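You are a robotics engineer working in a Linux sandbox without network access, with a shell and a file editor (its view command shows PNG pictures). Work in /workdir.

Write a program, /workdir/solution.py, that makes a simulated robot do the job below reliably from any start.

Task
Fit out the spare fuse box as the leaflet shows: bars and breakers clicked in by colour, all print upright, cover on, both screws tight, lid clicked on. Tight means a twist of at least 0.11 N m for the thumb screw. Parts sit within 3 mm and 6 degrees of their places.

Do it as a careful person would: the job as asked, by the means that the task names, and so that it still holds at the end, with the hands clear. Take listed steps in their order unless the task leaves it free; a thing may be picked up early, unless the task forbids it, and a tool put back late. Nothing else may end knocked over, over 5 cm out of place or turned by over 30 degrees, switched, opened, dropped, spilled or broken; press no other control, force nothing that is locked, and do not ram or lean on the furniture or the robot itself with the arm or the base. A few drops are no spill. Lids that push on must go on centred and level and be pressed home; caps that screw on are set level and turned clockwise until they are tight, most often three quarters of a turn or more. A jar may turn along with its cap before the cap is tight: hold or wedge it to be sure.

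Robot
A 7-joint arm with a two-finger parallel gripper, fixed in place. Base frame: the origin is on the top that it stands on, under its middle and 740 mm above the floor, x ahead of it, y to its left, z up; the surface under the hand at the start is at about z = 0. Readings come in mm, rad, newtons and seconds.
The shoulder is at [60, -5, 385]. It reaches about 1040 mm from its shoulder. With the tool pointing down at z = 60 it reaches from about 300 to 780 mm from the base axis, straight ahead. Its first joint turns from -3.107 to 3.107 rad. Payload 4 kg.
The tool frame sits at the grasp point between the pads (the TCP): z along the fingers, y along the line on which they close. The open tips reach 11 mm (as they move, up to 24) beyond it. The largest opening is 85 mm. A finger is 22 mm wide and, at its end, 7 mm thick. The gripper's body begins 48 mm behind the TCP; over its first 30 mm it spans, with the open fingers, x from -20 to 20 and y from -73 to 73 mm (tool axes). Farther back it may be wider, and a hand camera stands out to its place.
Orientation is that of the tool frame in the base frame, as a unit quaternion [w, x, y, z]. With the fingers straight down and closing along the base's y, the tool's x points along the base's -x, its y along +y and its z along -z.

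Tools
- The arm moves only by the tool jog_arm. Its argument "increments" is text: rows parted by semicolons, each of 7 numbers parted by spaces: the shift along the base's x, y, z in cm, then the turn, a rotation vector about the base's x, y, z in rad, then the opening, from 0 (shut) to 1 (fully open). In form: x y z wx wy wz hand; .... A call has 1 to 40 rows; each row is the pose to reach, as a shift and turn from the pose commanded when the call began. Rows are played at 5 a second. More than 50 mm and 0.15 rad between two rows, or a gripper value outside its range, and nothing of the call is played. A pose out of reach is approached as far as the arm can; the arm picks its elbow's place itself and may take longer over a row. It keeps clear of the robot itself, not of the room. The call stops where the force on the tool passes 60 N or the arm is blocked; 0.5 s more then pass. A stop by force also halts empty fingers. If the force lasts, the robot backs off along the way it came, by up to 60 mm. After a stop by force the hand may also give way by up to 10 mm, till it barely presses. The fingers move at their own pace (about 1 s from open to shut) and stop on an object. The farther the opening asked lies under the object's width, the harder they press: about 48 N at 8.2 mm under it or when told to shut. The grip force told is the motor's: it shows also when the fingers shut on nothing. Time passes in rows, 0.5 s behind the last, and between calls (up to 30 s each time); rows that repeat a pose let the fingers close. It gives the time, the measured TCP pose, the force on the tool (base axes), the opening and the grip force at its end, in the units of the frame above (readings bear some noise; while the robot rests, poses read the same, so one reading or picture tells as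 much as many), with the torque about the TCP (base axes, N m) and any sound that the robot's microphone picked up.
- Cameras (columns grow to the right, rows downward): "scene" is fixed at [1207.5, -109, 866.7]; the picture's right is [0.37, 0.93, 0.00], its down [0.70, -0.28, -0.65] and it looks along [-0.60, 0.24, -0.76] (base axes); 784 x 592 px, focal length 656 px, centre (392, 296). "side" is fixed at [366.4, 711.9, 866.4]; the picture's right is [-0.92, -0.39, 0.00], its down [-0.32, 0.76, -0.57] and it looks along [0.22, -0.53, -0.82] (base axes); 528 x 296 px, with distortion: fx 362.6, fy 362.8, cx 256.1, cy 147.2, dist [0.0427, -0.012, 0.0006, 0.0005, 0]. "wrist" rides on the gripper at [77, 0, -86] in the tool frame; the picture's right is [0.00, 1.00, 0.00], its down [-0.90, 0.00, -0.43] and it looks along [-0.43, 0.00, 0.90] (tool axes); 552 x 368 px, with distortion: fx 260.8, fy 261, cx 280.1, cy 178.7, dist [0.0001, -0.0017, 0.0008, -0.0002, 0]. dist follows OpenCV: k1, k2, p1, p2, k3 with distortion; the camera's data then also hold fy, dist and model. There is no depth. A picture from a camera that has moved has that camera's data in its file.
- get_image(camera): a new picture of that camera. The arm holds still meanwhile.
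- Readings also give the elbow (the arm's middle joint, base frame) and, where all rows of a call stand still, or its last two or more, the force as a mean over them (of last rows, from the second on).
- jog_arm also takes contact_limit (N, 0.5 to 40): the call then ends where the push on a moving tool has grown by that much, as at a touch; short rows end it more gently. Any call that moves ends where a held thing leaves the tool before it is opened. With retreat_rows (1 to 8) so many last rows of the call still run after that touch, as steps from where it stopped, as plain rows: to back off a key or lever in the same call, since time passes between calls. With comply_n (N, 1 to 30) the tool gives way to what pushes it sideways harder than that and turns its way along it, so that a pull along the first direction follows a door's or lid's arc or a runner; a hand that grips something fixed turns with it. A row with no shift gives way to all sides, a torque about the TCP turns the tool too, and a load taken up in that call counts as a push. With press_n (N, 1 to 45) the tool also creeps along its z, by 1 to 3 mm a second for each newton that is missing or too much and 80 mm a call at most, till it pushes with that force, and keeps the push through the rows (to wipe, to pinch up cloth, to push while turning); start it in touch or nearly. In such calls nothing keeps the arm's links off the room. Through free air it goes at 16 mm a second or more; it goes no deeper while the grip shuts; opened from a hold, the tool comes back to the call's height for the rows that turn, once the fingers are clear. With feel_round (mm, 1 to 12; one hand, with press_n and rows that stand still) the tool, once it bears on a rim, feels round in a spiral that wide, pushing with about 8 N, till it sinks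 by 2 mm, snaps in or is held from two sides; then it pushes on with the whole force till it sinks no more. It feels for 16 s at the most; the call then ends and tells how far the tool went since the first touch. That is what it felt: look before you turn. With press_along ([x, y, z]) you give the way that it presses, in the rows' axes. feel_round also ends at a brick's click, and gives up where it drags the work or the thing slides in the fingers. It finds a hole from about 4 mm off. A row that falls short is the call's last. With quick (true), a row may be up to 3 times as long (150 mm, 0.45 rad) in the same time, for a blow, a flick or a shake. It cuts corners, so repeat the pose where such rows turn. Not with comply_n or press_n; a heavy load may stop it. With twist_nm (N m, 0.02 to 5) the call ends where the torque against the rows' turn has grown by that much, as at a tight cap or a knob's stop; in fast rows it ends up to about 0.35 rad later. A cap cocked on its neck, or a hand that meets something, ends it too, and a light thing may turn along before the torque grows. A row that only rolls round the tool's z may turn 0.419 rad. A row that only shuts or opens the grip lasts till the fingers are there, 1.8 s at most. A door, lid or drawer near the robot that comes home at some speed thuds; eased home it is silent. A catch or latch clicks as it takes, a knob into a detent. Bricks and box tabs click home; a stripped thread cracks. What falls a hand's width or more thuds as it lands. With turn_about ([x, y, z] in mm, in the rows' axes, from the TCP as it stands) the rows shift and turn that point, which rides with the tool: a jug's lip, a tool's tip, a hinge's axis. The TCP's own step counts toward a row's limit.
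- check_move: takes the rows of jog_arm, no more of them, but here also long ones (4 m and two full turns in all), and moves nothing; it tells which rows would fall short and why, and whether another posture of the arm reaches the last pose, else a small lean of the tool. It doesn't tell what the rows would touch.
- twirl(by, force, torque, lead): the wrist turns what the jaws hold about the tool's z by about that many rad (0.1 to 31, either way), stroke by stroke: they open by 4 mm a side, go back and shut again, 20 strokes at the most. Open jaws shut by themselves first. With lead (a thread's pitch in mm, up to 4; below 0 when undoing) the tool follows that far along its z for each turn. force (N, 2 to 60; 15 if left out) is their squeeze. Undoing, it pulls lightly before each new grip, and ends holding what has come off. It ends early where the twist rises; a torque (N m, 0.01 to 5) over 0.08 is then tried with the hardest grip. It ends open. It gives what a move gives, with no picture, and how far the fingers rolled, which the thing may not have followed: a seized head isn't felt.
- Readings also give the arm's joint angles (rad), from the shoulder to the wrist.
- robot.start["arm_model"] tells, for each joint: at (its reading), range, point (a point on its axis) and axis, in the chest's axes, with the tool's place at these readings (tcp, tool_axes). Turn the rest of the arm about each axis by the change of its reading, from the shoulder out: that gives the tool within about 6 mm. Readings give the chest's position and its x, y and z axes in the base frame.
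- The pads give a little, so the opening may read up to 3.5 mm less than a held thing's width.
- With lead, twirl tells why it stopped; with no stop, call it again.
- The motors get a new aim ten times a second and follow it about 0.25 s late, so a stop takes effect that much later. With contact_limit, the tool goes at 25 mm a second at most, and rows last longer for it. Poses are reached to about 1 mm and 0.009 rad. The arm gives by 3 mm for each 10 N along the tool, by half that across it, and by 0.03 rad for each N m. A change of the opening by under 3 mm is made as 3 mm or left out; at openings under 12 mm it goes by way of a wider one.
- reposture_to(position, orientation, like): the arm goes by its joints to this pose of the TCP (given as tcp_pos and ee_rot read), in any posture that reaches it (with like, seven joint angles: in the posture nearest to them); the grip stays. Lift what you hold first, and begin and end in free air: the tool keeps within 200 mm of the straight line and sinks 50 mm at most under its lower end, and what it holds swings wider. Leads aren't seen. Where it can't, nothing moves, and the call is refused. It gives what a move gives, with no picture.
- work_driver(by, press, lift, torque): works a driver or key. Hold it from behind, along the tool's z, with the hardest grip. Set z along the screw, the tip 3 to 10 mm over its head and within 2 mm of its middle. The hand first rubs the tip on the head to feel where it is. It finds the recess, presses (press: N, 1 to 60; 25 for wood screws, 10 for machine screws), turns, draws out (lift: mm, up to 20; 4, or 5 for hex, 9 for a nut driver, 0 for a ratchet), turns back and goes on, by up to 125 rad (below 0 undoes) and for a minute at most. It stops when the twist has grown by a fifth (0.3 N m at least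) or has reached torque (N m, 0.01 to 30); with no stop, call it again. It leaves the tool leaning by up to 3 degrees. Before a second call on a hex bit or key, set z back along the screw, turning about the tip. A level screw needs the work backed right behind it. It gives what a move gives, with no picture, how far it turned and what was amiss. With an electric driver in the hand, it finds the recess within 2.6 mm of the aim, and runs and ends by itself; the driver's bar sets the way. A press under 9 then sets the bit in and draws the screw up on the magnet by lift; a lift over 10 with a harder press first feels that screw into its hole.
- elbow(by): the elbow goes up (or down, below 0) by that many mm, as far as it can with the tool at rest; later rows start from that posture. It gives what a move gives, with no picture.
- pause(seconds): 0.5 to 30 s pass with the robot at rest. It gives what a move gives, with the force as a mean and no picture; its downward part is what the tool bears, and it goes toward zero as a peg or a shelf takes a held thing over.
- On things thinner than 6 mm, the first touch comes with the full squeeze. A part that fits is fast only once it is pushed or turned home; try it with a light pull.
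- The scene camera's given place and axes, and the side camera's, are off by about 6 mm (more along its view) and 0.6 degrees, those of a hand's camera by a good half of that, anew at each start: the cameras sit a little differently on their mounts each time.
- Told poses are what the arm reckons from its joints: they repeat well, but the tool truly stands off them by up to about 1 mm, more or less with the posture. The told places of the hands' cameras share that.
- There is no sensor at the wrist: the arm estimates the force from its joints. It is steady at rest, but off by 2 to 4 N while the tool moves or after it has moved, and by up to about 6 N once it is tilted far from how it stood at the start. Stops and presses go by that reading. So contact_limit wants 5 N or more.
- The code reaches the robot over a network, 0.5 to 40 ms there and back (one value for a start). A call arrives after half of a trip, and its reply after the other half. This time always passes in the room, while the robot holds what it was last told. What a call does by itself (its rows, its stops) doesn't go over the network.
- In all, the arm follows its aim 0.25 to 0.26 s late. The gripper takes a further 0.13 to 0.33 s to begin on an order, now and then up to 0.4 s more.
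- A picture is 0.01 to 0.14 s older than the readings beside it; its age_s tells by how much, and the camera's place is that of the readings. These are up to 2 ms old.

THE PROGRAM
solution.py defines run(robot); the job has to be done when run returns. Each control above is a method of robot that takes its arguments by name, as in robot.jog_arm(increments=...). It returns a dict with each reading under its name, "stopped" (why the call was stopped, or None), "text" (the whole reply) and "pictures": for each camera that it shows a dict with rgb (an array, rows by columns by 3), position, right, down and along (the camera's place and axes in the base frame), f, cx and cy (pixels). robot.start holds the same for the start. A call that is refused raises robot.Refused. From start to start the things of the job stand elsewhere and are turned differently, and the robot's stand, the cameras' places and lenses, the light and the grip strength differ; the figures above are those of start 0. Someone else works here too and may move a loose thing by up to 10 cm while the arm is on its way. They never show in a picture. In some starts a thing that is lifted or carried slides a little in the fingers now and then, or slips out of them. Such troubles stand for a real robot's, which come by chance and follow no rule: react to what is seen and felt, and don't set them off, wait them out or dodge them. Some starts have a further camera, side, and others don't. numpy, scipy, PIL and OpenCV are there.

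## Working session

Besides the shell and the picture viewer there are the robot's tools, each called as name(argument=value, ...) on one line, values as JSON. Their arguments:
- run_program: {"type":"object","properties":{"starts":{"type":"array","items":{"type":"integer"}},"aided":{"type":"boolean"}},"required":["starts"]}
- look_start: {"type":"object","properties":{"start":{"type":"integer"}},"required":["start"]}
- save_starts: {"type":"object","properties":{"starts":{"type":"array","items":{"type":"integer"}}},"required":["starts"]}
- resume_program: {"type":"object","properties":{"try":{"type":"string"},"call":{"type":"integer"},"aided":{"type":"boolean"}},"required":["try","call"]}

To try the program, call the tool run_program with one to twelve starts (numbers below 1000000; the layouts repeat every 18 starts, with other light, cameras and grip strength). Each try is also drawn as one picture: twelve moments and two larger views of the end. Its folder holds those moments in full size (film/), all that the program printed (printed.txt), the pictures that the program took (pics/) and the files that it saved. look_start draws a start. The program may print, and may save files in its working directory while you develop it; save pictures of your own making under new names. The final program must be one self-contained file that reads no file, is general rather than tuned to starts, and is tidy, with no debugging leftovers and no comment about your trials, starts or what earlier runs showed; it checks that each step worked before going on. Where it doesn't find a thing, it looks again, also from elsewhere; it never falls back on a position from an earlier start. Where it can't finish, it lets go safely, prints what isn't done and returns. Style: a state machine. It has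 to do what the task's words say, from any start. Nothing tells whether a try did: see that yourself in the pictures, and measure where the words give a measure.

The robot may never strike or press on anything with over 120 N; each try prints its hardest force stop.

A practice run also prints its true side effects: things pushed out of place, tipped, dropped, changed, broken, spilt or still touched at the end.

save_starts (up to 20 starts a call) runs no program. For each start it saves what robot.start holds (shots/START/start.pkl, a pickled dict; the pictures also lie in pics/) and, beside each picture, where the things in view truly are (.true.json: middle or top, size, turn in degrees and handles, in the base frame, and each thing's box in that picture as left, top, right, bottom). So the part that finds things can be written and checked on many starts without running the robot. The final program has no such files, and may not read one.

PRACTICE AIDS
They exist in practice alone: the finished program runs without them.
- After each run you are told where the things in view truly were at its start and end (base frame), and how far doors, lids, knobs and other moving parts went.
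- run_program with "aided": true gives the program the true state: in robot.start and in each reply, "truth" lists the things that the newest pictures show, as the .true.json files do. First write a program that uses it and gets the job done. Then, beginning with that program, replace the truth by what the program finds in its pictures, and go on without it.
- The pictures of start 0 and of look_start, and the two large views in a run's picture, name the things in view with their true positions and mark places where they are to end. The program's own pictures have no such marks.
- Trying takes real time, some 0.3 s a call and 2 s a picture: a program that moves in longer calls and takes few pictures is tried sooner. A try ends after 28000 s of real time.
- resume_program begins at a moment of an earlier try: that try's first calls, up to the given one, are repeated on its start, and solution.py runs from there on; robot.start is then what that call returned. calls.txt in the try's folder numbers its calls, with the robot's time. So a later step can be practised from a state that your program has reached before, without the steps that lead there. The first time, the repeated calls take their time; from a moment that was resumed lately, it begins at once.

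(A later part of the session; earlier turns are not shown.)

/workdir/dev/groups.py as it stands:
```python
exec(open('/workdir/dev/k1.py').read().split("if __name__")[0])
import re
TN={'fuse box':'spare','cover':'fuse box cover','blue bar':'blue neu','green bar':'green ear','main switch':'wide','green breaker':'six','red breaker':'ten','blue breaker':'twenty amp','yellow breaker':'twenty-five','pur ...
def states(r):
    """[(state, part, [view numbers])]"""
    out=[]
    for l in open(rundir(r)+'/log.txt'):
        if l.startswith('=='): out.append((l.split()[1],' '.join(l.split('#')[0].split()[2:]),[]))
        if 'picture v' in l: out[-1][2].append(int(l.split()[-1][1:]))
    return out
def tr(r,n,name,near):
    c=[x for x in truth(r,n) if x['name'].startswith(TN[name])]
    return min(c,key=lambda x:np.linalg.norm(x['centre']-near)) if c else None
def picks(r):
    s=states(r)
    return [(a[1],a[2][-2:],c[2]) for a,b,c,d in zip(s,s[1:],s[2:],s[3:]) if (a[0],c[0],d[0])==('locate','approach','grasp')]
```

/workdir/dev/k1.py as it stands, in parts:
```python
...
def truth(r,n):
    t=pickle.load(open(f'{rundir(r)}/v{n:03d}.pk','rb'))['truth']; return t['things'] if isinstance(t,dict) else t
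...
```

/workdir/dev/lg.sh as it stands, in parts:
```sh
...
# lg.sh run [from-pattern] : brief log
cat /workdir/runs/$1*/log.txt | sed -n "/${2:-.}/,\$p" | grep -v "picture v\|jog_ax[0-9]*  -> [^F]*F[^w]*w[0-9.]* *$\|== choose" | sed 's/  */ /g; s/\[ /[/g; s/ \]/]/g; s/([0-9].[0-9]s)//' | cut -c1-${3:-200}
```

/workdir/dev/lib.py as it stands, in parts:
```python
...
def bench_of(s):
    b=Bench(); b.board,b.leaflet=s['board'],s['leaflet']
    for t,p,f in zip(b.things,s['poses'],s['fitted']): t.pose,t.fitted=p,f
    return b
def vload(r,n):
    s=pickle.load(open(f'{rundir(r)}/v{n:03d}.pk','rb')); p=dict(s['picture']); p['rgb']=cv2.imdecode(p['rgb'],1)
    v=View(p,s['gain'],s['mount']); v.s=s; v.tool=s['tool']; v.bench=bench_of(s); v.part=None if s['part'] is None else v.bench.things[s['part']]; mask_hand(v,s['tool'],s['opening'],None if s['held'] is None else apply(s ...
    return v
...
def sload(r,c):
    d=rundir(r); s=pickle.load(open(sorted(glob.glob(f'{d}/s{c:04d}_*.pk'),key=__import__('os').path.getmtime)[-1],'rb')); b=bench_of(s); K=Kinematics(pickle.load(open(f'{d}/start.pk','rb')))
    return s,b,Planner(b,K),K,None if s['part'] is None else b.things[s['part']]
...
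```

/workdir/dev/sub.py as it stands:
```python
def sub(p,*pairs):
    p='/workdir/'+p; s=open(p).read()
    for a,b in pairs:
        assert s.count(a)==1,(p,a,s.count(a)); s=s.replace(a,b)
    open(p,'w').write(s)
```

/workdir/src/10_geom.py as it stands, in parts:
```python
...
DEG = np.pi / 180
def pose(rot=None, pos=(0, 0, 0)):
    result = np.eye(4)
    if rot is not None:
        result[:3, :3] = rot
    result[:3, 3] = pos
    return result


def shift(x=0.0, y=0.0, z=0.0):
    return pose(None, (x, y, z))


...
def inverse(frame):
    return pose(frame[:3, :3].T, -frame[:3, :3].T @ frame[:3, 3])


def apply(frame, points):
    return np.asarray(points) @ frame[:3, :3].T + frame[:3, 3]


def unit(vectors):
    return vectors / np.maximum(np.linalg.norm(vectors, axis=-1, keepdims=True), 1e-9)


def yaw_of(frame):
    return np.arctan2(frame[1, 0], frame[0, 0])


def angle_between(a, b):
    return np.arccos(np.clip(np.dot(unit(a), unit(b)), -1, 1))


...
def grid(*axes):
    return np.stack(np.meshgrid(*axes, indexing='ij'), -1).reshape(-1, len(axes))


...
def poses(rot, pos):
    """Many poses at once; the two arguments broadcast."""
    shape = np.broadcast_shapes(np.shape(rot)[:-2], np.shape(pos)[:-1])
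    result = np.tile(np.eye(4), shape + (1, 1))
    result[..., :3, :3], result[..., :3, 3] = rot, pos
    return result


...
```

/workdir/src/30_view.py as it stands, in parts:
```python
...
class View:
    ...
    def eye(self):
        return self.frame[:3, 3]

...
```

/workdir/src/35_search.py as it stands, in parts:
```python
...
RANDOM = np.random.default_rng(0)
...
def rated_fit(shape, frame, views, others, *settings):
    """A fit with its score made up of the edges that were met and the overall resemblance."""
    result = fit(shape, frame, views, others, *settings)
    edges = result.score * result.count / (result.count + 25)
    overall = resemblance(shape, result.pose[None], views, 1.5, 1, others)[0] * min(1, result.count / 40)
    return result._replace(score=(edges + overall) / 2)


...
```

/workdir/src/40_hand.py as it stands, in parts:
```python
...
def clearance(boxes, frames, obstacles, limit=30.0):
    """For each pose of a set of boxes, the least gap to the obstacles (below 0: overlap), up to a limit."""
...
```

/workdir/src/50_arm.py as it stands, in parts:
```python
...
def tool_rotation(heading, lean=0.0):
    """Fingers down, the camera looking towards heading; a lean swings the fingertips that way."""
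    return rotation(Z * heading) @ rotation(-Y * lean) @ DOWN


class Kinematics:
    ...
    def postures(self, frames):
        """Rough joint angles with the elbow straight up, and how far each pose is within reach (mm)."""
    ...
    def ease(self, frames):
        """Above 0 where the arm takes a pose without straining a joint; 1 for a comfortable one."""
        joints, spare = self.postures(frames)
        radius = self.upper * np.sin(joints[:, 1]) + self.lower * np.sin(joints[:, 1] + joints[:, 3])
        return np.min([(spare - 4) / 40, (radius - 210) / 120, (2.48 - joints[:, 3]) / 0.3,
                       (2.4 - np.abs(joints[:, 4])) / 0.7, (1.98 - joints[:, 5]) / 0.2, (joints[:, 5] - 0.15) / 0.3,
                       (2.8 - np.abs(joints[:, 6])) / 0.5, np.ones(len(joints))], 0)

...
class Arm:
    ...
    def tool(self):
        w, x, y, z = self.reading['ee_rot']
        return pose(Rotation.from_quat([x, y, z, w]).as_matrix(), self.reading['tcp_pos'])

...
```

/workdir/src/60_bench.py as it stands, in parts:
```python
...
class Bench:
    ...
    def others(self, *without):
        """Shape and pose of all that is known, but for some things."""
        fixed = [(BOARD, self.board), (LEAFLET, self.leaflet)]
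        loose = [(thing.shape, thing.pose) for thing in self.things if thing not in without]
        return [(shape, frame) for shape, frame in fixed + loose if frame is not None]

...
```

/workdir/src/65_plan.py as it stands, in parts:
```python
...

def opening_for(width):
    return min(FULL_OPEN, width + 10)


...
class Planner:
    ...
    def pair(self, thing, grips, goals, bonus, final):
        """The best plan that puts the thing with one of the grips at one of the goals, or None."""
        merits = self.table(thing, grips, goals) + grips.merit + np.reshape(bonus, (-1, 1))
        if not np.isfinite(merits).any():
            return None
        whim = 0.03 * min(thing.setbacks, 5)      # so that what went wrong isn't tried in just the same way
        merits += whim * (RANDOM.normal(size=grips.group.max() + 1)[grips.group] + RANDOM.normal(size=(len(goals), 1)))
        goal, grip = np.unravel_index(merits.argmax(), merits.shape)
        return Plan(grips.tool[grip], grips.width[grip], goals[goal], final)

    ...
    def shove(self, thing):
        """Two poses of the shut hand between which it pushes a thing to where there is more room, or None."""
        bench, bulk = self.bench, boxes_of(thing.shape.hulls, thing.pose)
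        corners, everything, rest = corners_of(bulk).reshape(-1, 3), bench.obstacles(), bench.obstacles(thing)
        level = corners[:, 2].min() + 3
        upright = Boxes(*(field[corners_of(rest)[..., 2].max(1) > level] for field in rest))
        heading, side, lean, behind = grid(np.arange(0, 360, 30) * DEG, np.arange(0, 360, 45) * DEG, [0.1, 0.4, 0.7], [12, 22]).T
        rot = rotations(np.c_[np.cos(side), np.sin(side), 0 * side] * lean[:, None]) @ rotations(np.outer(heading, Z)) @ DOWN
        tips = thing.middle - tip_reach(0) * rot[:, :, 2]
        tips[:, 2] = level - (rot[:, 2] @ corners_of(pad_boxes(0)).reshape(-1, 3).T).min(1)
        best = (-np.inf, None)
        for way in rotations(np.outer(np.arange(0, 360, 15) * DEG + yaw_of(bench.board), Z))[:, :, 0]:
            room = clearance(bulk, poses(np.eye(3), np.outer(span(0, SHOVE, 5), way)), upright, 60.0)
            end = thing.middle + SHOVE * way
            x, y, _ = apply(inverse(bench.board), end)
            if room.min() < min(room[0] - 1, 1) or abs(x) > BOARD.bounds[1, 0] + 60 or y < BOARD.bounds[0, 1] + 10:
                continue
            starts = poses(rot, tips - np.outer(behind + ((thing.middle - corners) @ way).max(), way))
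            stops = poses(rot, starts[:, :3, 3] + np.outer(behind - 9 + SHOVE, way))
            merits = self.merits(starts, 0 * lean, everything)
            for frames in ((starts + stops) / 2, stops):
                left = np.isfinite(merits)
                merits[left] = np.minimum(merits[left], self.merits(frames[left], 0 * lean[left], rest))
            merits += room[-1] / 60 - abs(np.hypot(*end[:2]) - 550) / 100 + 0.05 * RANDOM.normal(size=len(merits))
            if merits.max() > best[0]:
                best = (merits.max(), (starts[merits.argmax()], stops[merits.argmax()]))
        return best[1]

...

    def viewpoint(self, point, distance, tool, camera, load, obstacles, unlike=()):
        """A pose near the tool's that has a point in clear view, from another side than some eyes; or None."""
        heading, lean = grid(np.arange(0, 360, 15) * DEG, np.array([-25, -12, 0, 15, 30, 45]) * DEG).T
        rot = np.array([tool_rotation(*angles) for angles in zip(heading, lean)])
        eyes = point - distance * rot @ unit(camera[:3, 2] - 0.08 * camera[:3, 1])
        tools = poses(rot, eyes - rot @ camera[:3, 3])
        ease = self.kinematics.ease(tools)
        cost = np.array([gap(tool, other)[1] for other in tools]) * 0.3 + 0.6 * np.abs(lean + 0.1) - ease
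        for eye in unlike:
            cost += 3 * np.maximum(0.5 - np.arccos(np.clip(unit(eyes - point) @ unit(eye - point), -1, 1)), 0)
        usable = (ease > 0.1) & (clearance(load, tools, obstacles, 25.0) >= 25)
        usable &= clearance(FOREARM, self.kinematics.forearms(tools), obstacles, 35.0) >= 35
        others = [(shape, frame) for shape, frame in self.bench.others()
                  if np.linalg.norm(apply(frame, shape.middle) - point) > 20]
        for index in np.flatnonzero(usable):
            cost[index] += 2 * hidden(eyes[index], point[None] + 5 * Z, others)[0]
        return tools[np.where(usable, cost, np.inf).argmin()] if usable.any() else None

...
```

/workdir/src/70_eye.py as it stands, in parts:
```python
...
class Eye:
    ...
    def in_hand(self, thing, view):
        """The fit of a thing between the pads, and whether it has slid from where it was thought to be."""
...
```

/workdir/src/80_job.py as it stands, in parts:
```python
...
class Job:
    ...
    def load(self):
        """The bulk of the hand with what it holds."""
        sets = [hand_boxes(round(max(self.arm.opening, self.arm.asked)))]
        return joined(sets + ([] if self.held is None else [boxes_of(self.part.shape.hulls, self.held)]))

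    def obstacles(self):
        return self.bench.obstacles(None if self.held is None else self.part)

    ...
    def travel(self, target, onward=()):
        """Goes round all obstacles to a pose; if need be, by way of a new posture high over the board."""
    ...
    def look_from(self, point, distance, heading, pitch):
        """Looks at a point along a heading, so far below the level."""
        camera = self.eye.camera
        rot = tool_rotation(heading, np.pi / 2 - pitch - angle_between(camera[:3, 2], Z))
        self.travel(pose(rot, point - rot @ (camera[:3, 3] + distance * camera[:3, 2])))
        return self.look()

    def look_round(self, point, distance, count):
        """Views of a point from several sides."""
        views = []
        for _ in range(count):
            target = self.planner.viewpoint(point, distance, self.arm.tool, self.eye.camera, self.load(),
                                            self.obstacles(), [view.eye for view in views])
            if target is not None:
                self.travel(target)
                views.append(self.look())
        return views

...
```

```bash
cd /workdir; export OMP_NUM_THREADS=1 OPENBLAS_NUM_THREADS=1; cat > /tmp/t.py <<'E'
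exec(open('/workdir/dev/lib.py').read())
for r in ['028_start24','028_start22','028_start21','028_start18','028_start19','028_start26']:
    s,b,P,K,_=sload(r,6); cam=s['told']; h=yaw_of(b.board)+np.pi/2
    def T(point,d,heading,pitch):
        rot=tool_rotation(heading,np.pi/2-pitch-angle_between(cam[:3,2],Z)); return pose(rot,point-rot@(cam[:3,3]+d*cam[:3,2]))
    print(r,b.board[:2,3])
    for p in (88,78):
        t=[T(apply(b.board,(x,40,0)),370,h,p*DEG) for x in (270,90,-90,-250)]; print('  ',p,K.ease(t),K.postures(t)[0][0])
    t=[T(apply(b.board,(0,35,20)),260,h+a,p*DEG) for a,p in ((np.pi/2,65),(0,70),(-np.pi/2,75))]+[T(apply(b.board,(x,230,140)),330,h,40*DEG) for x in (0,120,-120)]; print('  ',K.ease(t))
print(K.limits)
E
python3 /tmp/t.py
```

```text
028_start24 [570. -20.]
   88 [-0.17  0.99  1.    1.  ] [ 0.18  0.04  0.    2.52 -0.79  0.33  1.34]
   78 [0.53 1.   1.   0.78] [ 0.39  0.17  0.    2.27 -0.2   0.49  0.58]
   [0.75 1.   1.   1.   1.   1.  ]
028_start22 [560. -20.]
   88 [-0.24  0.91  1.    1.  ] [ 0.19  0.02  0.    2.54 -0.78  0.33  1.32]
   78 [0.47 1.   1.   0.98] [ 0.4   0.15  0.    2.29 -0.2   0.49  0.56]
   [0.75 1.   1.   1.   1.   1.  ]
028_start21 [590. -60.]
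   88 [-0.01  1.    1.    0.83] [ 0.02  0.08  0.    2.47 -0.79  0.39  1.46]
   78 [0.64 1.   1.   0.05] [ 0.25  0.19  0.    2.23 -0.24  0.52  0.71]
   [0.65 1.   1.   1.   1.   1.  ]
028_start18 [590.  90.]
   88 [0.26 1.   1.   1.  ] [ 0.61  0.17  0.    2.36 -0.33  0.23  0.49]
   78 [1. 1. 1. 1.] [ 0.67  0.31  0.    2.06 -0.06  0.54  0.18]
   [1. 1. 1. 1. 1. 1.]
028_start19 [620.  80.]
   88 [0.37 1.   1.   1.  ] [ 0.52  0.21  0.    2.3  -0.43  0.26  0.67]
   78 [1.   1.   1.   0.37] [ 0.59  0.35  0.    2.   -0.09  0.57  0.27]
   [1.   1.   1.   1.   1.   0.61]
028_start26 [570.  60.]
   88 [0.08 0.89 1.   1.  ] [ 0.55  0.1   0.    2.44 -0.47  0.22  0.69]
   78 [0.86 1.   1.   1.  ] [ 0.62  0.25  0.    2.16 -0.08  0.51  0.24]
   [1. 1. 1. 1. 1. 1.]
[[-3.05  3.05]
 [-2.2   2.2 ]
 [-3.05  3.05]
 [ 0.03  2.53]
 [-3.05  3.05]
 [-2.04  2.04]
 [-3.05  3.05]]
```

```bash
cd /workdir; export OMP_NUM_THREADS=1 OPENBLAS_NUM_THREADS=1; cat > /tmp/e.py <<'E'
exec(open('/workdir/dev/sub.py').read())
sub('src/65_plan.py',
('''def opening_for(width):
''','''def whims(thing, size):
    """Random merits that grow with a thing's setbacks, so that what went wrong isn't tried in just the same way."""
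    return 0.03 * min(thing.setbacks, 5) * RANDOM.normal(size=size)


def opening_for(width):
'''),
('''        whim = 0.03 * min(thing.setbacks, 5)      # so that what went wrong isn't tried in just the same way
        merits += whim * (RANDOM.normal(size=grips.group.max() + 1)[grips.group] + RANDOM.normal(size=(len(goals), 1)))
''','''        merits += whims(thing, grips.group.max() + 1)[grips.group] + whims(thing, (len(goals), 1))
'''),
(" + 0.05 * RANDOM.normal(size=len(merits))"," + whims(thing, len(merits))"),
('''    def viewpoint(self, point, distance, tool, camera, load, obstacles, unlike=()):
        """A pose near the tool's that has a point in clear view, from another side than some eyes; or None."""
''','''    def viewpoint(self, thing, point, distance, tool, camera, load, obstacles, unlike=()):
        """While a thing is worked on: a pose near the tool's that has a point in clear view, unlike some eyes; or None."""
'''),
("0.6 * np.abs(lean + 0.1) - ease\n","0.6 * np.abs(lean + 0.1) - ease + whims(thing, len(tools))\n"))
sub('src/80_job.py',
('''        """Looks at a point along a heading, so far below the level."""
        camera = self.eye.camera
        rot = tool_rotation(heading, np.pi / 2 - pitch - angle_between(camera[:3, 2], Z))
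        self.travel(pose(rot, point - rot @ (camera[:3, 3] + distance * camera[:3, 2])))
''','''        """Looks at a point along a heading, so far below the level, or as nearly so as the arm can."""
        camera = self.eye.camera
        wish = np.array([heading, np.pi / 2 - pitch - angle_between(camera[:3, 2], Z)])
        changes = grid(np.arange(-60, 61, 10) * DEG, np.arange(-15, 31, 5) * DEG)
        rot = np.array([tool_rotation(*wish + change) for change in changes])
        tools = poses(rot, point - rot @ (camera[:3, 3] + distance * camera[:3, 2]))
        cost = np.linalg.norm(changes, axis=1) + 3 * np.maximum(0.25 - self.arm.kinematics.ease(tools), 0)
        cost += (clearance(self.load(), tools, self.obstacles()) < 20) + whims(self.part, len(tools))
        self.travel(tools[cost.argmin()])
'''),
('''self.planner.viewpoint(point, distance,''','''self.planner.viewpoint(self.part, point, distance,'''))
E
python3 /tmp/e.py; for r in 028_start21 028_start18; do n=$(grep -n "does not go" runs/$r/log.txt | cut -d: -f1); sed -n "$((n-26)),$((n+22))p" runs/$r/log.txt | grep -v "refit" | sed 's/  */ /g; s/\[ /[/g; s/ \]/]/g; s/([0-9].[0-9]s)//' | cut -c1-250; echo; done
```

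```text
 #350 picture v110
 track yellow breaker True moved [0.07 -0.04 0.1] 0.0deg TRUE [-4.5 -1.6 34.7] err [0.3 1. 0.6] tilt 0/0 
== grasp yellow breaker #350 t=621 real=977
 #351 t=623 jog_ax1 -> [401.9 121.3 83.] F[-0.3 -0.6 1.6] w44.8 
 #352 t=625 jog_ax8 -> [401.7 121.3 142.5] F[-0.2 -0.6 -0.7] w44.8 
 #353 picture v111
 in_hand TRUE [-4.6 -0. 35.5] err [0.2 1. 0.] tilt 0/0 0.51 n202 intool moved [-0.33 1.05 0.17] 0.2deg inbox [-274.7 -12.7 59.5] rpy [-0.2 0.2 -178.1] 
== bring yellow breaker #353 t=625 real=983
 #354 t=633 jog_ax34 -> [614.6 -72. 198.5] F[0.7 0.4 -0.6] w44.8 
 #355 t=635 jog_ax7 -> [632.6 -104.3 171.3] F[-0.3 -1.9 -1.1] w44.8 
 #356 picture v112
 in_hand TRUE [-4.2 -0.3 38.3] err [1. 0.3 -2.1] tilt 0/1 0.50 n202 intool moved [0.57 -0.33 0.83] 0.8deg inbox [39.8 2. 87.6] rpy [0.7 0.4 0.1] 
 track fuse box True moved [0.38 0.11 0.] 0.0deg TRUE [-42.4 2.7 132.2] err [-0.8 -1.3 -0.5] tilt 0/0 
 #357 t=639 jog_ax5 conta=7.0 -> [630.5 -103.8 116.7] F[0.9 -0.3 -1.4] w44.8 
 #358 picture v113
 in_hand TRUE [-4.6 0.3 38.7] err [1.3 -0.5 -2.6] tilt 1/0 0.53 n204 intool moved [0.54 -0.45 0.74] 0.6deg inbox [38.1 -0.4 33.1] rpy [-0.3 0.1 -0.3] 
 track fuse box True moved [-0.08 0.24 0.] 0.0deg TRUE [-40.9 0.6 77.5] err [-1. -1.4 -0.5] tilt 0/0 
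== seat yellow breaker #358 t=639 real=1005
 #359 t=641 jog_ax2 -> [629.2 -102.9 114.5] F[1. -2.2 -0.7] w44.8 
 #360 t=644 jog_ax15 conta=7.0 -> [629.3 -102.7 96.] F[1.9 -3.4 0.] w44.8 stopped in row 14: the force on the tool changed by as much 
 #361 t=649 jog_ax5 press=8 feel_=4 -> [629.9 -102.2 96.2] F[1. -1.7 -0.1] w44.8 stopped in row 5: it sank and bears again, or is held from t ['the tool went since the first touch: [0.7, 0.9, 0.1]']
 #362 t=652 jog_ax8 -> [629.7 -101.7 155.7] F[0.5 0.2 -1.3] w44.8 
!! TROUBLE yellow breaker it does not go into its place 
== bring yellow breaker #362 t=652 real=1031
 #363 t=653 jog_ax6 -> [631.3 -103.6 172.3] F[-0.2 0.3 -1.1] w44.8 
 #364 picture v114
 in_hand TRUE [-4.4 0.4 38.3] err [1.4 -0.6 -2.] tilt 1/0 0.50 n203 intool moved [0.79 -0.42 0.97] 0.6deg inbox [39.1 0.5 88.5] rpy [0. 0. -0.] 
 track fuse box True moved [0.14 0.02 0.] 0.0deg TRUE [-42.5 1.9 133.] err [-0.2 -2.3 -0.5] tilt 0/0 
 #365 t=657 jog_ax5 conta=7.0 -> [630.3 -103.9 115.8] F[0.4 0. -0.7] w44.8 
 #366 picture v115
 in_hand TRUE [-4.6 0.2 38.8] err [1.3 -0.1 -2.6] tilt 1/0 0.53 n203 intool moved [0.51 -0.27 0.86] 0.8deg inbox [38.3 -0.7 32.1] rpy [0.2 0. -0.1] 
 track fuse box True moved [-0.47 -0.23 0.] 0.0deg TRUE [-41.6 1.3 76.5] err [-0.4 -1.8 -0.5] tilt 0/0 
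== seat yellow breaker #366 t=657 real=1042
 #367 t=659 jog_ax2 -> [629.3 -102. 115.] F[1.1 -1.6 -1.3] w44.8 
 #368 t=662 jog_ax15 conta=7.0 -> [629.6 -102.5 96.] F[1.6 -2.4 1.3] w44.8 stopped in row 14: the force on the tool changed by as much 
 #369 picture v116
 in_hand TRUE [-4.5 0.4 39.] err [1.3 -0.3 -2.8] tilt 1/0 0.53 n202 intool moved [0.57 -0.14 0.8] 0.6deg inbox [36.9 -0.5 12.3] rpy [-0.5 0. -0.1] 
== press yellow breaker #369 t=662 real=1053
 #370 t=663 jog_ax3 -> [629.3 -102.8 96.] F[1.2 -2.5 -0.6] w44.8 
 #371 t=664 jog_ax3 -> [629.3 -102.9 95.9] F[-0.6 -2.6 4.1] w44.8 
 #372 t=666 jog_ax3 -> [629.2 -103. 95.8] F[-0.4 -2. 8.5] w44.8 
 #373 t=667 jog_ax3 -> [629.1 -103. 95.8] F[-0.6 -2.3 13.1] w44.8 
 #374 t=668 jog_ax3 -> [629. -102.8 95.8] F[-0.2 -2.7 15.7] w44.8 

 #267 picture v092
 track green breaker True moved [0.06 -0.05 -0.03] 0.0deg TRUE [-3.7 0.5 34.9] err [-0.8 0.1 0.6] tilt 0/0 
== grasp green breaker #267 t=498 real=809
 #268 t=500 jog_ax1 -> [317.2 344.3 83.3] F[0.3 -0.1 3.1] w44.8 
 #269 t=502 jog_ax8 -> [318. 344.9 142.8] F[-0.9 -0.5 -0.2] w44.8 
 #270 picture v093
 in_hand TRUE [-4.1 0.1 38.8] err [0.6 -0.3 -2.2] tilt 1/0 0.38 n205 intool moved [0.71 -0.07 1.04] 0.4deg inbox [-323.3 53.2 58.7] rpy [0. 0.4 176.1] 
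== bring green breaker #270 t=502 real=815
 #271 t=508 jog_ax25 -> [502.5 117.4 200.1] F[0.1 1.4 -1.7] w44.8 
 #272 t=509 jog_ax5 -> [518.7 96.4 172.8] F[0.2 1.3 -0.7] w44.8 
 #273 picture v094
 in_hand TRUE [-4.6 -0.9 38.8] err [0.8 1.3 -2.5] tilt 1/0 0.41 n203 intool moved [0.49 0.47 0.72] 0.3deg inbox [-15.9 -1.5 89.] rpy [-0.1 -0.1 0.1] 
 track fuse box True moved [-0.01 -0.03 0.] 0.0deg TRUE [11.8 -1.2 133.9] err [-0.2 0.2 -0.5] tilt 0/0 
 #274 t=513 jog_ax5 conta=7.0 -> [520. 97.2 116.8] F[-0.1 -2.4 -1.5] w44.8 
 #275 picture v095
 in_hand TRUE [-5. -0.9 38.8] err [1.2 1.1 -2.3] tilt 1/0 0.44 n203 intool moved [0.58 0.31 0.94] 0.2deg inbox [-15.4 0.1 32.8] rpy [-0.1 -0.2 0.1] 
 track fuse box True moved [0.18 0.14 0.] 0.0deg TRUE [11.7 0.3 77.9] err [-0.1 -0.1 -0.5] tilt 0/0 
== seat green breaker #275 t=513 real=831
 #276 t=514 jog_ax2 -> [519.1 98.7 114.5] F[2.2 -0.1 -1.3] w44.8 
 #277 t=518 jog_ax15 conta=7.0 -> [518.5 97.9 96.5] F[1.9 -2.5 2.1] w44.8 stopped in row 12: the force on the tool changed by as much 
 #278 t=524 jog_ax5 press=8 feel_=4 -> [518.5 98.2 96.5] F[1.4 -0.6 1.8] w44.8 stopped in row 5: it sank and bears again, or is held from t ['the tool went since the first touch: [0.0, 0.3, 0.1]']
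 #279 t=526 jog_ax8 -> [518.6 98.6 156.3] F[0.5 -2. -0.4] w44.8 
!! TROUBLE green breaker it does not go into its place 
== bring green breaker #279 t=526 real=858
 #280 t=528 jog_ax6 -> [520.2 97. 172.3] F[-1. 0.2 -1.9] w44.8 
 #281 picture v096
 in_hand TRUE [-5.2 -0.9 39.3] err [1.5 1.3 -2.9] tilt 1/0 0.42 n202 intool moved [0.75 0.36 0.89] 0.2deg inbox [-15.2 -0.1 88.4] rpy [0.2 -0.3 0.1] 
 track fuse box True moved [-0.2 0.06 0.] 0.0deg TRUE [11.4 0.5 133.3] err [-0.3 0. -0.5] tilt 0/0 
 #282 t=532 jog_ax5 conta=7.0 -> [520. 97.2 116.4] F[-0.9 -0.1 -1.1] w44.8 
 #283 picture v097
 in_hand TRUE [-4.9 -0.9 39.4] err [1.2 1. -3.] tilt 1/0 0.40 n205 intool moved [0.7 0.42 0.9] 0.4deg inbox [-15.3 -0.1 32.5] rpy [-0.3 -0.1 0.5] 
 track fuse box True moved [-0.06 -0.12 0.] 0.0deg TRUE [11.9 0.4 77.4] err [-0.3 0.1 -0.5] tilt 0/0 
== seat green breaker #283 t=532 real=867
 #284 t=534 jog_ax2 -> [518.5 97.5 114.6] F[1.1 -1.4 -0.1] w44.8 
 #285 t=536 jog_ax15 conta=7.0 -> [518.5 97.6 97.3] F[1.2 -5.5 -2.3] w44.8 stopped in row 12: the force on the tool changed by as much 
 #286 t=545 jog_ax5 press=8 feel_=4 -> [517.9 98.8 95.2] F[4.1 -3.9 -2.3] w44.8 stopped in row 5: it sank and bears again, or is held from t ['the tool went since the first touch: [-0.8, 0.9, -1.1]', 'heard: pop, snap']
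== press green breaker #286 t=545 real=899
 #287 t=546 jog_ax3 -> [517.9 98.8 95.3] F[5.3 -3.9 -5.2] w44.8 
 #288 t=548 jog_ax1 -> [518.6 97.9 95.2] F[1. -0.4 0.9] w54.7 
 #289 t=550 jog_ax6 -> [516.8 100.3 188.4] F[0.2 0.7 -0.2] w54.7 
== note green breaker #289 t=550 real=907 cpu=143 mem=427
== choose green breaker #289 t=550 real=907
== locate red breaker #289 t=550 real=907
```

```bash
cd /workdir; export OMP_NUM_THREADS=1 OPENBLAS_NUM_THREADS=1; cat > dev/g4.py <<'E'
exec(open('/workdir/dev/groups.py').read())
# true slides in the hand between consecutive pictures
for d in sorted(glob.glob('/workdir/runs/02[6-9]_*')):
    r=d.split('/')[-1]; prev=None
    for st,name,ks in states(r):
        for k in ks:
            s=pickle.load(open(f'{d}/v{k:03d}.pk','rb'))
            if name not in TN or st not in('approach','grasp','bring','set_down','seat'): prev=None; continue
            b=bench_of(s); p=b.things[s['part']]; x=[x for x in truth(r,k) if x['name'].startswith(TN[name]) and 'centre' in x]
            if not x: continue
            x=min(x,key=lambda x:np.linalg.norm(x['centre']-p.middle)); loc=apply(inverse(s['tool']),x['centre'])
            if st!='approach' and prev is not None and np.linalg.norm((loc-prev[0])[::2])>1.9:
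                print(r[4:],k,st,name,'slid',(loc-prev[0]).round(1),'down',(-s['tool'][2,:3]).round(2),'before',(-prev[2][2,:3]).round(2),'tilt',prev[1],x['tilt'])
            prev=(loc,x['tilt'],s['tool'])
E
python3 dev/g4.py
```

```text
start0 68 bring green bar slid [0.6 0.3 2.5] down [ 0. -0.  1.] before [ 0. -0.  1.] tilt 0 0
start0 157 bring purple breaker slid [ 0.1 -0.5  3.6] down [-0.   -0.01  1.  ] before [ 0. -0.  1.] tilt 0 1
start0 211 bring right screw slid [ 2.   0.5 -1.6] down [ 0.01 -0.    1.  ] before [0.   0.01 1.  ] tilt 19 36
start0 213 seat right screw slid [ 1.3  0.7 -2.7] down [0.01 0.   1.  ] before [0. 0. 1.] tilt 36 51
start0 239 grasp lid slid [ 1.3 -0.5 -1.5] down [0. 0. 1.] before [-0.  0.  1.] tilt 0 0
start10 55 set_down main switch slid [ 1.  -0.2  2.3] down [-0.7  -0.01  0.71] before [ 0.71 -0.    0.7 ] tilt 90 6
start10 158 seat right screw slid [ 0.1 -0.2  2.2] down [-0.81  0.02  0.59] before [-0.79  0.03  0.61] tilt 8 0
start3 69 set_down main switch slid [-2.1  0.5  0.9] down [0.86 0.01 0.51] before [-0.5   0.    0.87] tilt 90 0
start3 85 bring green breaker slid [-2.3  0.1  0.5] down [0.01 0.   1.  ] before [0. 0. 1.] tilt 0 0
start3 132 bring purple breaker slid [-1.4 -0.5  1.3] down [-0.01 -0.01  1.  ] before [ 0.   -0.01  1.  ] tilt 0 0
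start3 141 bring cover slid [-1.9 -1.2  0.3] down [0.38 0.   0.93] before [0.38 0.   0.92] tilt 0 1
start3 144 seat cover slid [-1.1 -0.5 -2.4] down [0.4  0.   0.92] before [0.39 0.   0.92] tilt 0 0
start4 89 bring blue breaker slid [-2.1 -0.4 -0.1] down [-0. -0.  1.] before [ 0. -0.  1.] tilt 0 0
start12 23 set_down blue bar slid [ 0.1 -0.5  2.6] down [0.7  0.   0.71] before [-0.71  0.01  0.71] tilt 90 2
start12 118 bring blue breaker slid [0.2 0.6 7.8] down [ 0. -0.  1.] before [ 0. -0.  1.] tilt 0 0
start12 127 bring yellow breaker slid [ 0.3 -0.5  3.9] down [-0.  0.  1.] before [0. 0. 1.] tilt 0 0
start13 23 set_down blue bar slid [ 0.4  1.1 -2. ] down [ 0.71 -0.01  0.7 ] before [-0.7   0.    0.71] tilt 90 0
start13 30 bring blue bar slid [ 1.9 -0.8 -0.3] down [-0.   -0.01  1.  ] before [-0.  0.  1.] tilt 0 0
start13 43 set_down green bar slid [-1.2 -1.3 -1.8] down [-0.86 -0.    0.5 ] before [ 0.51 -0.    0.86] tilt 90 1
start13 73 bring main switch slid [-2.4  0.6  0.4] down [-0. -0.  1.] before [-0. -0.  1.] tilt 0 0
start16 67 bring green breaker slid [-0.2 -0.5  5. ] down [-0.01  0.    1.  ] before [-0. -0.  1.] tilt 0 0
start5 16 set_down blue bar slid [ 0.7 -0.9  1.9] down [0.71 0.   0.71] before [-0.71  0.    0.7 ] tilt 90 2
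start7 16 set_down blue bar slid [-1.4  0.9 -1.3] down [-0.71 -0.01  0.71] before [0.7  0.   0.71] tilt 90 1
start7 71 set_down main switch slid [ 1.2 -0.2  2. ] down [ 0.5  -0.    0.87] before [-0.87 -0.    0.49] tilt 90 0
start18 85 bring main switch slid [-1.6  0.3  1.2] down [ 0.   -0.01  1.  ] before [-0.   -0.01  1.  ] tilt 0 0
start18 93 grasp green breaker slid [-0.5 -0.3  3.9] down [0. 0. 1.] before [0. 0. 1.] tilt 0 1
start19 170 grasp lid slid [-2.7 -1.1  2.6] down [-0.13 -0.    0.99] before [-0.13  0.    0.99] tilt 0 0
start21 94 bring red breaker slid [ 0.5 -0.5  4.7] down [-0.01  0.    1.  ] before [-0.  0.  1.] tilt 0 1
start21 95 bring red breaker slid [ 0.1 -0.1  3. ] down [0. 0. 1.] before [-0.01  0.    1.  ] tilt 1 0
start21 112 bring yellow breaker slid [ 0.4 -0.2  2.8] down [-0.  0.  1.] before [ 0. -0.  1.] tilt 0 0
start21 123 bring purple breaker slid [0.5 0.8 6.6] down [-0.    0.01  1.  ] before [ 0.01 -0.    1.  ] tilt 0 1
start26 64 bring green breaker slid [-0.2 -0.7  6. ] down [-0.01  0.    1.  ] before [0. 0. 1.] tilt 0 0
start26 83 bring blue breaker slid [0.8 0.3 2.1] down [-0.01 -0.    1.  ] before [-0.01 -0.    1.  ] tilt 1 1
start35 27 bring blue bar slid [-0.3 -0.7  3.1] down [ 0. -0.  1.] before [-0. -0.  1.] tilt 0 0
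start35 35 grasp green bar slid [ 0.4 -0.1  2.4] down [ 0.02 -0.25  0.97] before [ 0.02 -0.24  0.97] tilt 105 105
start35 155 bring right screw slid [-1.4 -0.1  1.3] down [-0.87  0.    0.5 ] before [ 0.5  -0.    0.87] tilt 90 0
```

```bash
cd /workdir; export OMP_NUM_THREADS=1 OPENBLAS_NUM_THREADS=1; cat > dev/g5.py <<'E'
exec(open('/workdir/dev/groups.py').read())
# in-hand hypotheses against the truth -> /tmp/ih_*.pk
import types
for r in sys.argv[1:]:
    out=[]
    for st,name,ks in states(r):
        if name not in TN or st not in('grasp','bring','set_down'): continue
        for k in ks:
            v=vload(r,k); p=v.part
            if v.s['held'] is None: continue
            p.pose=v.tool@v.s['gripped']; x=tr(r,k,name,p.middle)
            if not x or 'centre' not in x: continue
            e=Eye.__new__(Eye); e.bench=v.bench; e.arm=types.SimpleNamespace(tool=v.tool); R=v.tool[:3,:3]
            res,slid=e.in_hand(p,v); o=v.bench.others(p); f=lambda q:np.r_[(apply(q.pose,p.shape.middle)-x['centre'])@R,q.score]
            across=R[:,1]; down=unit(R[:,2]-Z+across*across[2]); axes=np.array([np.cross(across,down),across,down]).T
            sag=max((rated_fit(p.shape,shift(*down*d)@p.pose,[v],o,[.4,.5,4]+[.012]*3,(4,2,2),axes) for d in (0,5)),key=lambda q:q.score)
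            st0=rated_fit(p.shape,p.pose,[v],o,[.5]*3+[.012]*3,(3,2),axes)
            out.append((r,k,name,(p.middle-x['centre'])@R,f(res),slid,f(st0),f(sag),(apply(sag.pose,p.shape.middle)-p.middle)@down))
    pickle.dump(out,open(f'/tmp/ih_{r}.pk','wb'))
E
python3 dev/g5.py 028_start21 028_start18 028_start26 027_start12 027_start5 & python3 dev/g5.py 028_start35 028_start19 028_start29 027_start16 027_start13; wait; cat > /tmp/t.py <<'E'
import pickle,glob,numpy as np
np.set_printoptions(precision=2,suppress=True,linewidth=170)
A=sum((pickle.load(open(f,'rb')) for f in sorted(glob.glob('/tmp/ih_*.pk'))),[])
print(len(A))
for r,k,name,prior,res,slid,st,sag,d in A:
    if abs(d)>1.9 or abs(res[2])>2.2 or slid: print(r[9:],k,name[:9],'prior',prior[::2].round(1),'old',res[:3:2].round(1),'S'*slid,f'{res[3]:.2f} stay {st[3]:.2f} sag {sag[3]:.2f} d{d:.1f}',sag[:3:2].round(1))
E
python3 /tmp/t.py
```

```text
486
12 23 blue bar prior [ 1.2 -4. ] old [ 1.  -3.9]  0.47 stay 0.47 sag 0.46 d0.0 [ 1.  -3.9]
12 57 green bar prior [-0.4 -0. ] old [0.9 2.2] S 0.44 stay 0.08 sag 0.33 d6.4 [-2.5  6.1]
12 80 main swit prior [ 0.7 -1.1] old [-1.3  1.4] S 0.47 stay 0.32 sag 0.40 d1.2 [0.1 0.3]
12 118 blue brea prior [-1.2 -7.2] old [-2.1  1.7] S 0.54 stay 0.21 sag 0.51 d8.1 [-1.5  0.9]
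12 127 yellow br prior [-1.4 -3.9] old [-2.2  1.6] S 0.41 stay 0.26 sag 0.41 d4.8 [-1.7  0.9]
12 184 left scre prior [-1.1  0.1] old [-1.2  0. ]  0.46 stay 0.46 sag 0.53 d2.1 [-0.8  2.1]
13 43 green bar prior [1.2 0.4] old [1.5 3.9] S 0.46 stay 0.10 sag 0.41 d5.0 [0.  5.5]
13 66 main swit prior [-0.8 -2.3] old [-0.7 -1.8]  0.52 stay 0.52 sag 0.56 d2.4 [-1.6  0. ]
13 74 main swit prior [0.1 0.2] old [1.6 1.3] S 0.63 stay 0.55 sag 0.57 d2.4 [0.8 2.6]
13 140 left scre prior [-2.2  0.1] old [-1.8  0.3]  0.72 stay 0.72 sag 0.74 d6.3 [-5.   5.7]
13 141 left scre prior [-2.4  0.2] old [-2.3  0.2]  0.71 stay 0.71 sag 0.73 d5.3 [-4.9  4.8]
13 153 right scr prior [-0.8  0. ] old [-0.3  0.4]  0.51 stay 0.51 sag 0.58 d2.6 [-0.5  2.6]
13 154 right scr prior [-0.9 -0.3] old [0.7 0.9] S 0.58 stay 0.47 sag 0.58 d3.0 [-0.6  2.7]
16 26 green bar prior [-0.3 -1.3] old [ 0.3 -0.5]  0.43 stay 0.43 sag 0.44 d2.5 [-0.9  1.2]
16 51 main swit prior [ 1.8 -0.8] old [-0.3  0.9] S 0.52 stay 0.40 sag 0.40 d-0.6 [ 1.3 -1.2]
16 67 green bre prior [-0.4 -4.8] old [-0.9  0.6] S 0.49 stay 0.31 sag 0.49 d5.3 [-0.8  0.5]
16 133 left scre prior [-0.6 -0.9] old [-0.5 -0.7]  0.57 stay 0.57 sag 0.69 d10.4 [-5.6  8.2]
16 134 left scre prior [ 0.2 -0.9] old [ 0.5 -0.6]  0.57 stay 0.57 sag 0.68 d11.0 [-5.   8.8]
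16 165 right scr prior [ 0.1 -0. ] old [0.4 0.2]  0.37 stay 0.37 sag 0.41 d5.4 [-2.2  4.9]
5 23 blue bar prior [-0.1 -1. ] old [1.2 0.2] S 0.61 stay 0.51 sag 0.51 d1.7 [0.1 0.7]
5 40 green bar prior [-0.7 -0.6] old [0.3 0.2]  0.52 stay 0.52 sag 0.53 d2.0 [-0.4  1.4]
5 115 left scre prior [-0.1 -0.8] old [ 0.4 -0.4]  0.67 stay 0.67 sag 0.78 d8.1 [-3.4  6.6]
5 116 left scre prior [-0.5 -0.4] old [-0.4 -0.4]  0.75 stay 0.75 sag 0.79 d6.3 [-3.3  5.2]
18 32 green bar prior [ 0.1 -1.1] old [ 0.9 -0.1]  0.41 stay 0.41 sag 0.42 d2.8 [-0.6  1.7]
18 55 blue bar prior [-0.5 -1.8] old [ 0.6 -0.5]  0.44 stay 0.44 sag 0.46 d3.3 [-1.   1.7]
18 61 blue bar prior [-1.2 -1.7] old [-0.7 -0.7]  0.40 stay 0.40 sag 0.42 d2.0 [-1.2  0.3]
18 62 blue bar prior [-1.8 -2.4] old [-0.9 -1.2]  0.46 stay 0.46 sag 0.47 d2.4 [-1.5 -0.1]
18 63 blue bar prior [-1.5 -1.9] old [-0.3 -0.7]  0.44 stay 0.44 sag 0.46 d2.2 [-0.9  0.3]
18 93 green bre prior [-0.3 -3.3] old [ 0.6 -2.2]  0.38 stay 0.38 sag 0.45 d3.9 [-0.7  0.6]
18 94 green bre prior [ 0.2 -3.2] old [ 0.8 -2.5]  0.41 stay 0.41 sag 0.46 d3.3 [-0.5  0.1]
18 95 green bre prior [ 0.5 -3.2] old [ 1.2 -2.3]  0.44 stay 0.44 sag 0.47 d3.6 [-0.1  0.3]
18 96 green bre prior [ 0.7 -3.8] old [ 1.5 -2.9]  0.41 stay 0.41 sag 0.46 d3.2 [ 0.3 -0.6]
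18 97 green bre prior [ 0.4 -3.9] old [ 1.2 -3. ]  0.40 stay 0.40 sag 0.45 d3.7 [-0.2 -0.2]
18 175 right scr prior [-1.3 -0.3] old [-1. -0.]  0.59 stay 0.59 sag 0.69 d9.5 [-5.8  8.1]
18 176 right scr prior [-1.3 -0. ] old [-0.9  0.4]  0.64 stay 0.64 sag 0.67 d3.0 [-2.4  2.8]
19 39 green bar prior [ 1.  -0.9] old [ 1.5 -0.3]  0.35 stay 0.35 sag 0.40 d3.3 [-0.2  2.2]
19 136 left scre prior [-1.2 -0.4] old [0.8 1.2] S 0.74 stay 0.44 sag 0.71 d7.2 [-3.8  6.3]
19 170 lid prior [ 1.4 -2.3] old [0.2 0.4] S 0.55 stay 0.39 sag 0.52 d2.9 [0.7 0.5]
21 23 blue bar prior [ 1.4 -0.4] old [-1.   0.1] S 0.58 stay 0.28 sag 0.47 d-2.3 [ 0.4 -2.5]
21 46 green bar prior [1.1 0.5] old [-0.7  0.4] S 0.54 stay 0.15 sag 0.43 d-2.5 [ 0.1 -1.7]
21 94 red break prior [-0.1 -4.8] old [-0.7  0.6] S 0.57 stay 0.33 sag 0.57 d5.0 [-0.4  0.2]
21 95 red break prior [-0.7 -2.4] old [-0.  -1.1]  0.51 stay 0.51 sag 0.59 d2.7 [-0.7  0.3]
21 112 yellow br prior [ 0.1 -2.9] old [ 1.  -2.1]  0.50 stay 0.50 sag 0.55 d3.3 [-0.4  0.4]
21 113 yellow br prior [ 0.5 -3.3] old [ 1.3 -2.6]  0.53 stay 0.53 sag 0.56 d2.7 [ 0.2 -0.6]
21 114 yellow br prior [ 0.3 -2.9] old [ 1.4 -2. ]  0.50 stay 0.50 sag 0.56 d3.7 [-0.1  0.7]
21 115 yellow br prior [ 0.5 -3.4] old [ 1.3 -2.6]  0.53 stay 0.53 sag 0.57 d3.3 [-0.  -0.1]
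21 123 purple br prior [ 0.  -6.9] old [-0.3  0.7] S 0.56 stay 0.20 sag 0.56 d7.2 [-0.1  0.3]
21 153 left scre prior [-1.8  0.4] old [-1.4  1.1]  0.67 stay 0.67 sag 0.71 d3.7 [-3.3  3.8]
21 154 left scre prior [-2.1  0.3] old [-1.7  0.8]  0.69 stay 0.69 sag 0.72 d3.6 [-3.6  3.5]
21 174 right scr prior [-1.  -1.2] old [-0.6 -0.9]  0.74 stay 0.74 sag 0.78 d3.0 [-2.2  1.4]
21 175 right scr prior [-0.7 -1. ] old [-0.5 -0.8]  0.75 stay 0.75 sag 0.78 d3.2 [-2.2  1.8]
26 24 blue bar prior [-1.6 -2.4] old [-0.8 -1.3]  0.56 stay 0.56 sag 0.56 d2.2 [-1.5 -0.2]
26 31 green bar prior [-1.3 -1.4] old [-1.1  1.7] S 0.46 stay 0.33 sag 0.44 d2.8 [-0.8  1.4]
26 32 green bar prior [-1.4  0.8] old [0.2 2. ]  0.42 stay 0.42 sag 0.39 d2.8 [-1.4  4.1]
26 55 main swit prior [-1.2  0.3] old [0.1 0.9]  0.48 stay 0.48 sag 0.44 d3.3 [-1.   3.6]
26 56 main swit prior [-1.4 -0.1] old [-0.   0.6]  0.50 stay 0.50 sag 0.55 d1.9 [-0.2  1.8]
26 64 green bre prior [ 0.  -5.6] old [-0.4  0. ] S 0.47 stay 0.28 sag 0.47 d5.5 [-0.3 -0.1]
26 81 blue brea prior [-0.2 -0.9] old [-0.  -0.1]  0.47 stay 0.47 sag 0.49 d2.0 [-0.6  1.1]
26 83 blue brea prior [-0.5 -3. ] old [ 0.4 -2.1]  0.50 stay 0.50 sag 0.53 d3.6 [-0.8  0.6]
26 130 left scre prior [ 0.  -0.5] old [-0.6 -0.7]  0.65 stay 0.65 sag 0.66 d6.6 [-3.4  5.2]
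26 150 right scr prior [-0.4 -0.6] old [-0.3 -0.2]  0.51 stay 0.51 sag 0.56 d2.4 [-1.5  1.6]
29 16 blue bar prior [-0.7 -1.4] old [-0.1 -0.4]  0.47 stay 0.47 sag 0.47 d2.6 [-1.3  1.2]
29 39 green bar prior [-1.  -0.3] old [-0.1  0.8]  0.38 stay 0.38 sag 0.33 d5.5 [-2.9  4.9]
29 144 left scre prior [-0.4 -0.4] old [-0.7 -0.5]  0.68 stay 0.68 sag 0.72 d7.1 [-4.1  5.7]
29 145 left scre prior [ 0.2 -0.1] old [-0.1 -0. ]  0.70 stay 0.70 sag 0.72 d3.2 [-1.6  2.6]
29 157 right scr prior [-1. -1.] old [1.5 0.8] S 0.70 stay 0.44 sag 0.69 d11.5 [-5.6  9.5]
29 158 right scr prior [1.7 0.9] old [1.6 1. ]  0.69 stay 0.69 sag 0.73 d2.3 [0.4 2.8]
35 20 blue bar prior [ 0.6 -0.5] old [1.1 0.2]  0.50 stay 0.50 sag 0.51 d2.3 [-0.1  1.7]
35 27 blue bar prior [ 0.7 -4.5] old [-0.1  0.1] S 0.60 stay 0.33 sag 0.59 d4.1 [ 0.3 -0.4]
35 35 green bar prior [-0.6 -1.8] old [-0.4 -0.9]  0.54 stay 0.54 sag 0.58 d2.1 [-1.1  0.3]
35 36 green bar prior [-0.5 -1.5] old [ 0.2 -0.5]  0.57 stay 0.57 sag 0.59 d2.7 [-0.8  1.1]
35 43 green bar prior [ 0.6 -0.9] old [1.4 0.1]  0.41 stay 0.41 sag 0.42 d3.1 [-0.3  2.3]
35 134 left scre prior [-0.5 -0.7] old [ 0.1 -0.1]  0.72 stay 0.72 sag 0.76 d4.8 [-2.4  3.6]
35 135 left scre prior [-0.2 -0.1] old [0.4 0.6]  0.74 stay 0.74 sag 0.78 d4.5 [-2.  4.]
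35 155 right scr prior [ 1.1 -1.4] old [ 1.4 -1.1]  0.65 stay 0.65 sag 0.74 d7.2 [-2.4  4.8]
35 156 right scr prior [ 1.3 -1.6] old [ 1.4 -1.4]  0.68 stay 0.68 sag 0.73 d6.3 [-1.9  3.8]
```

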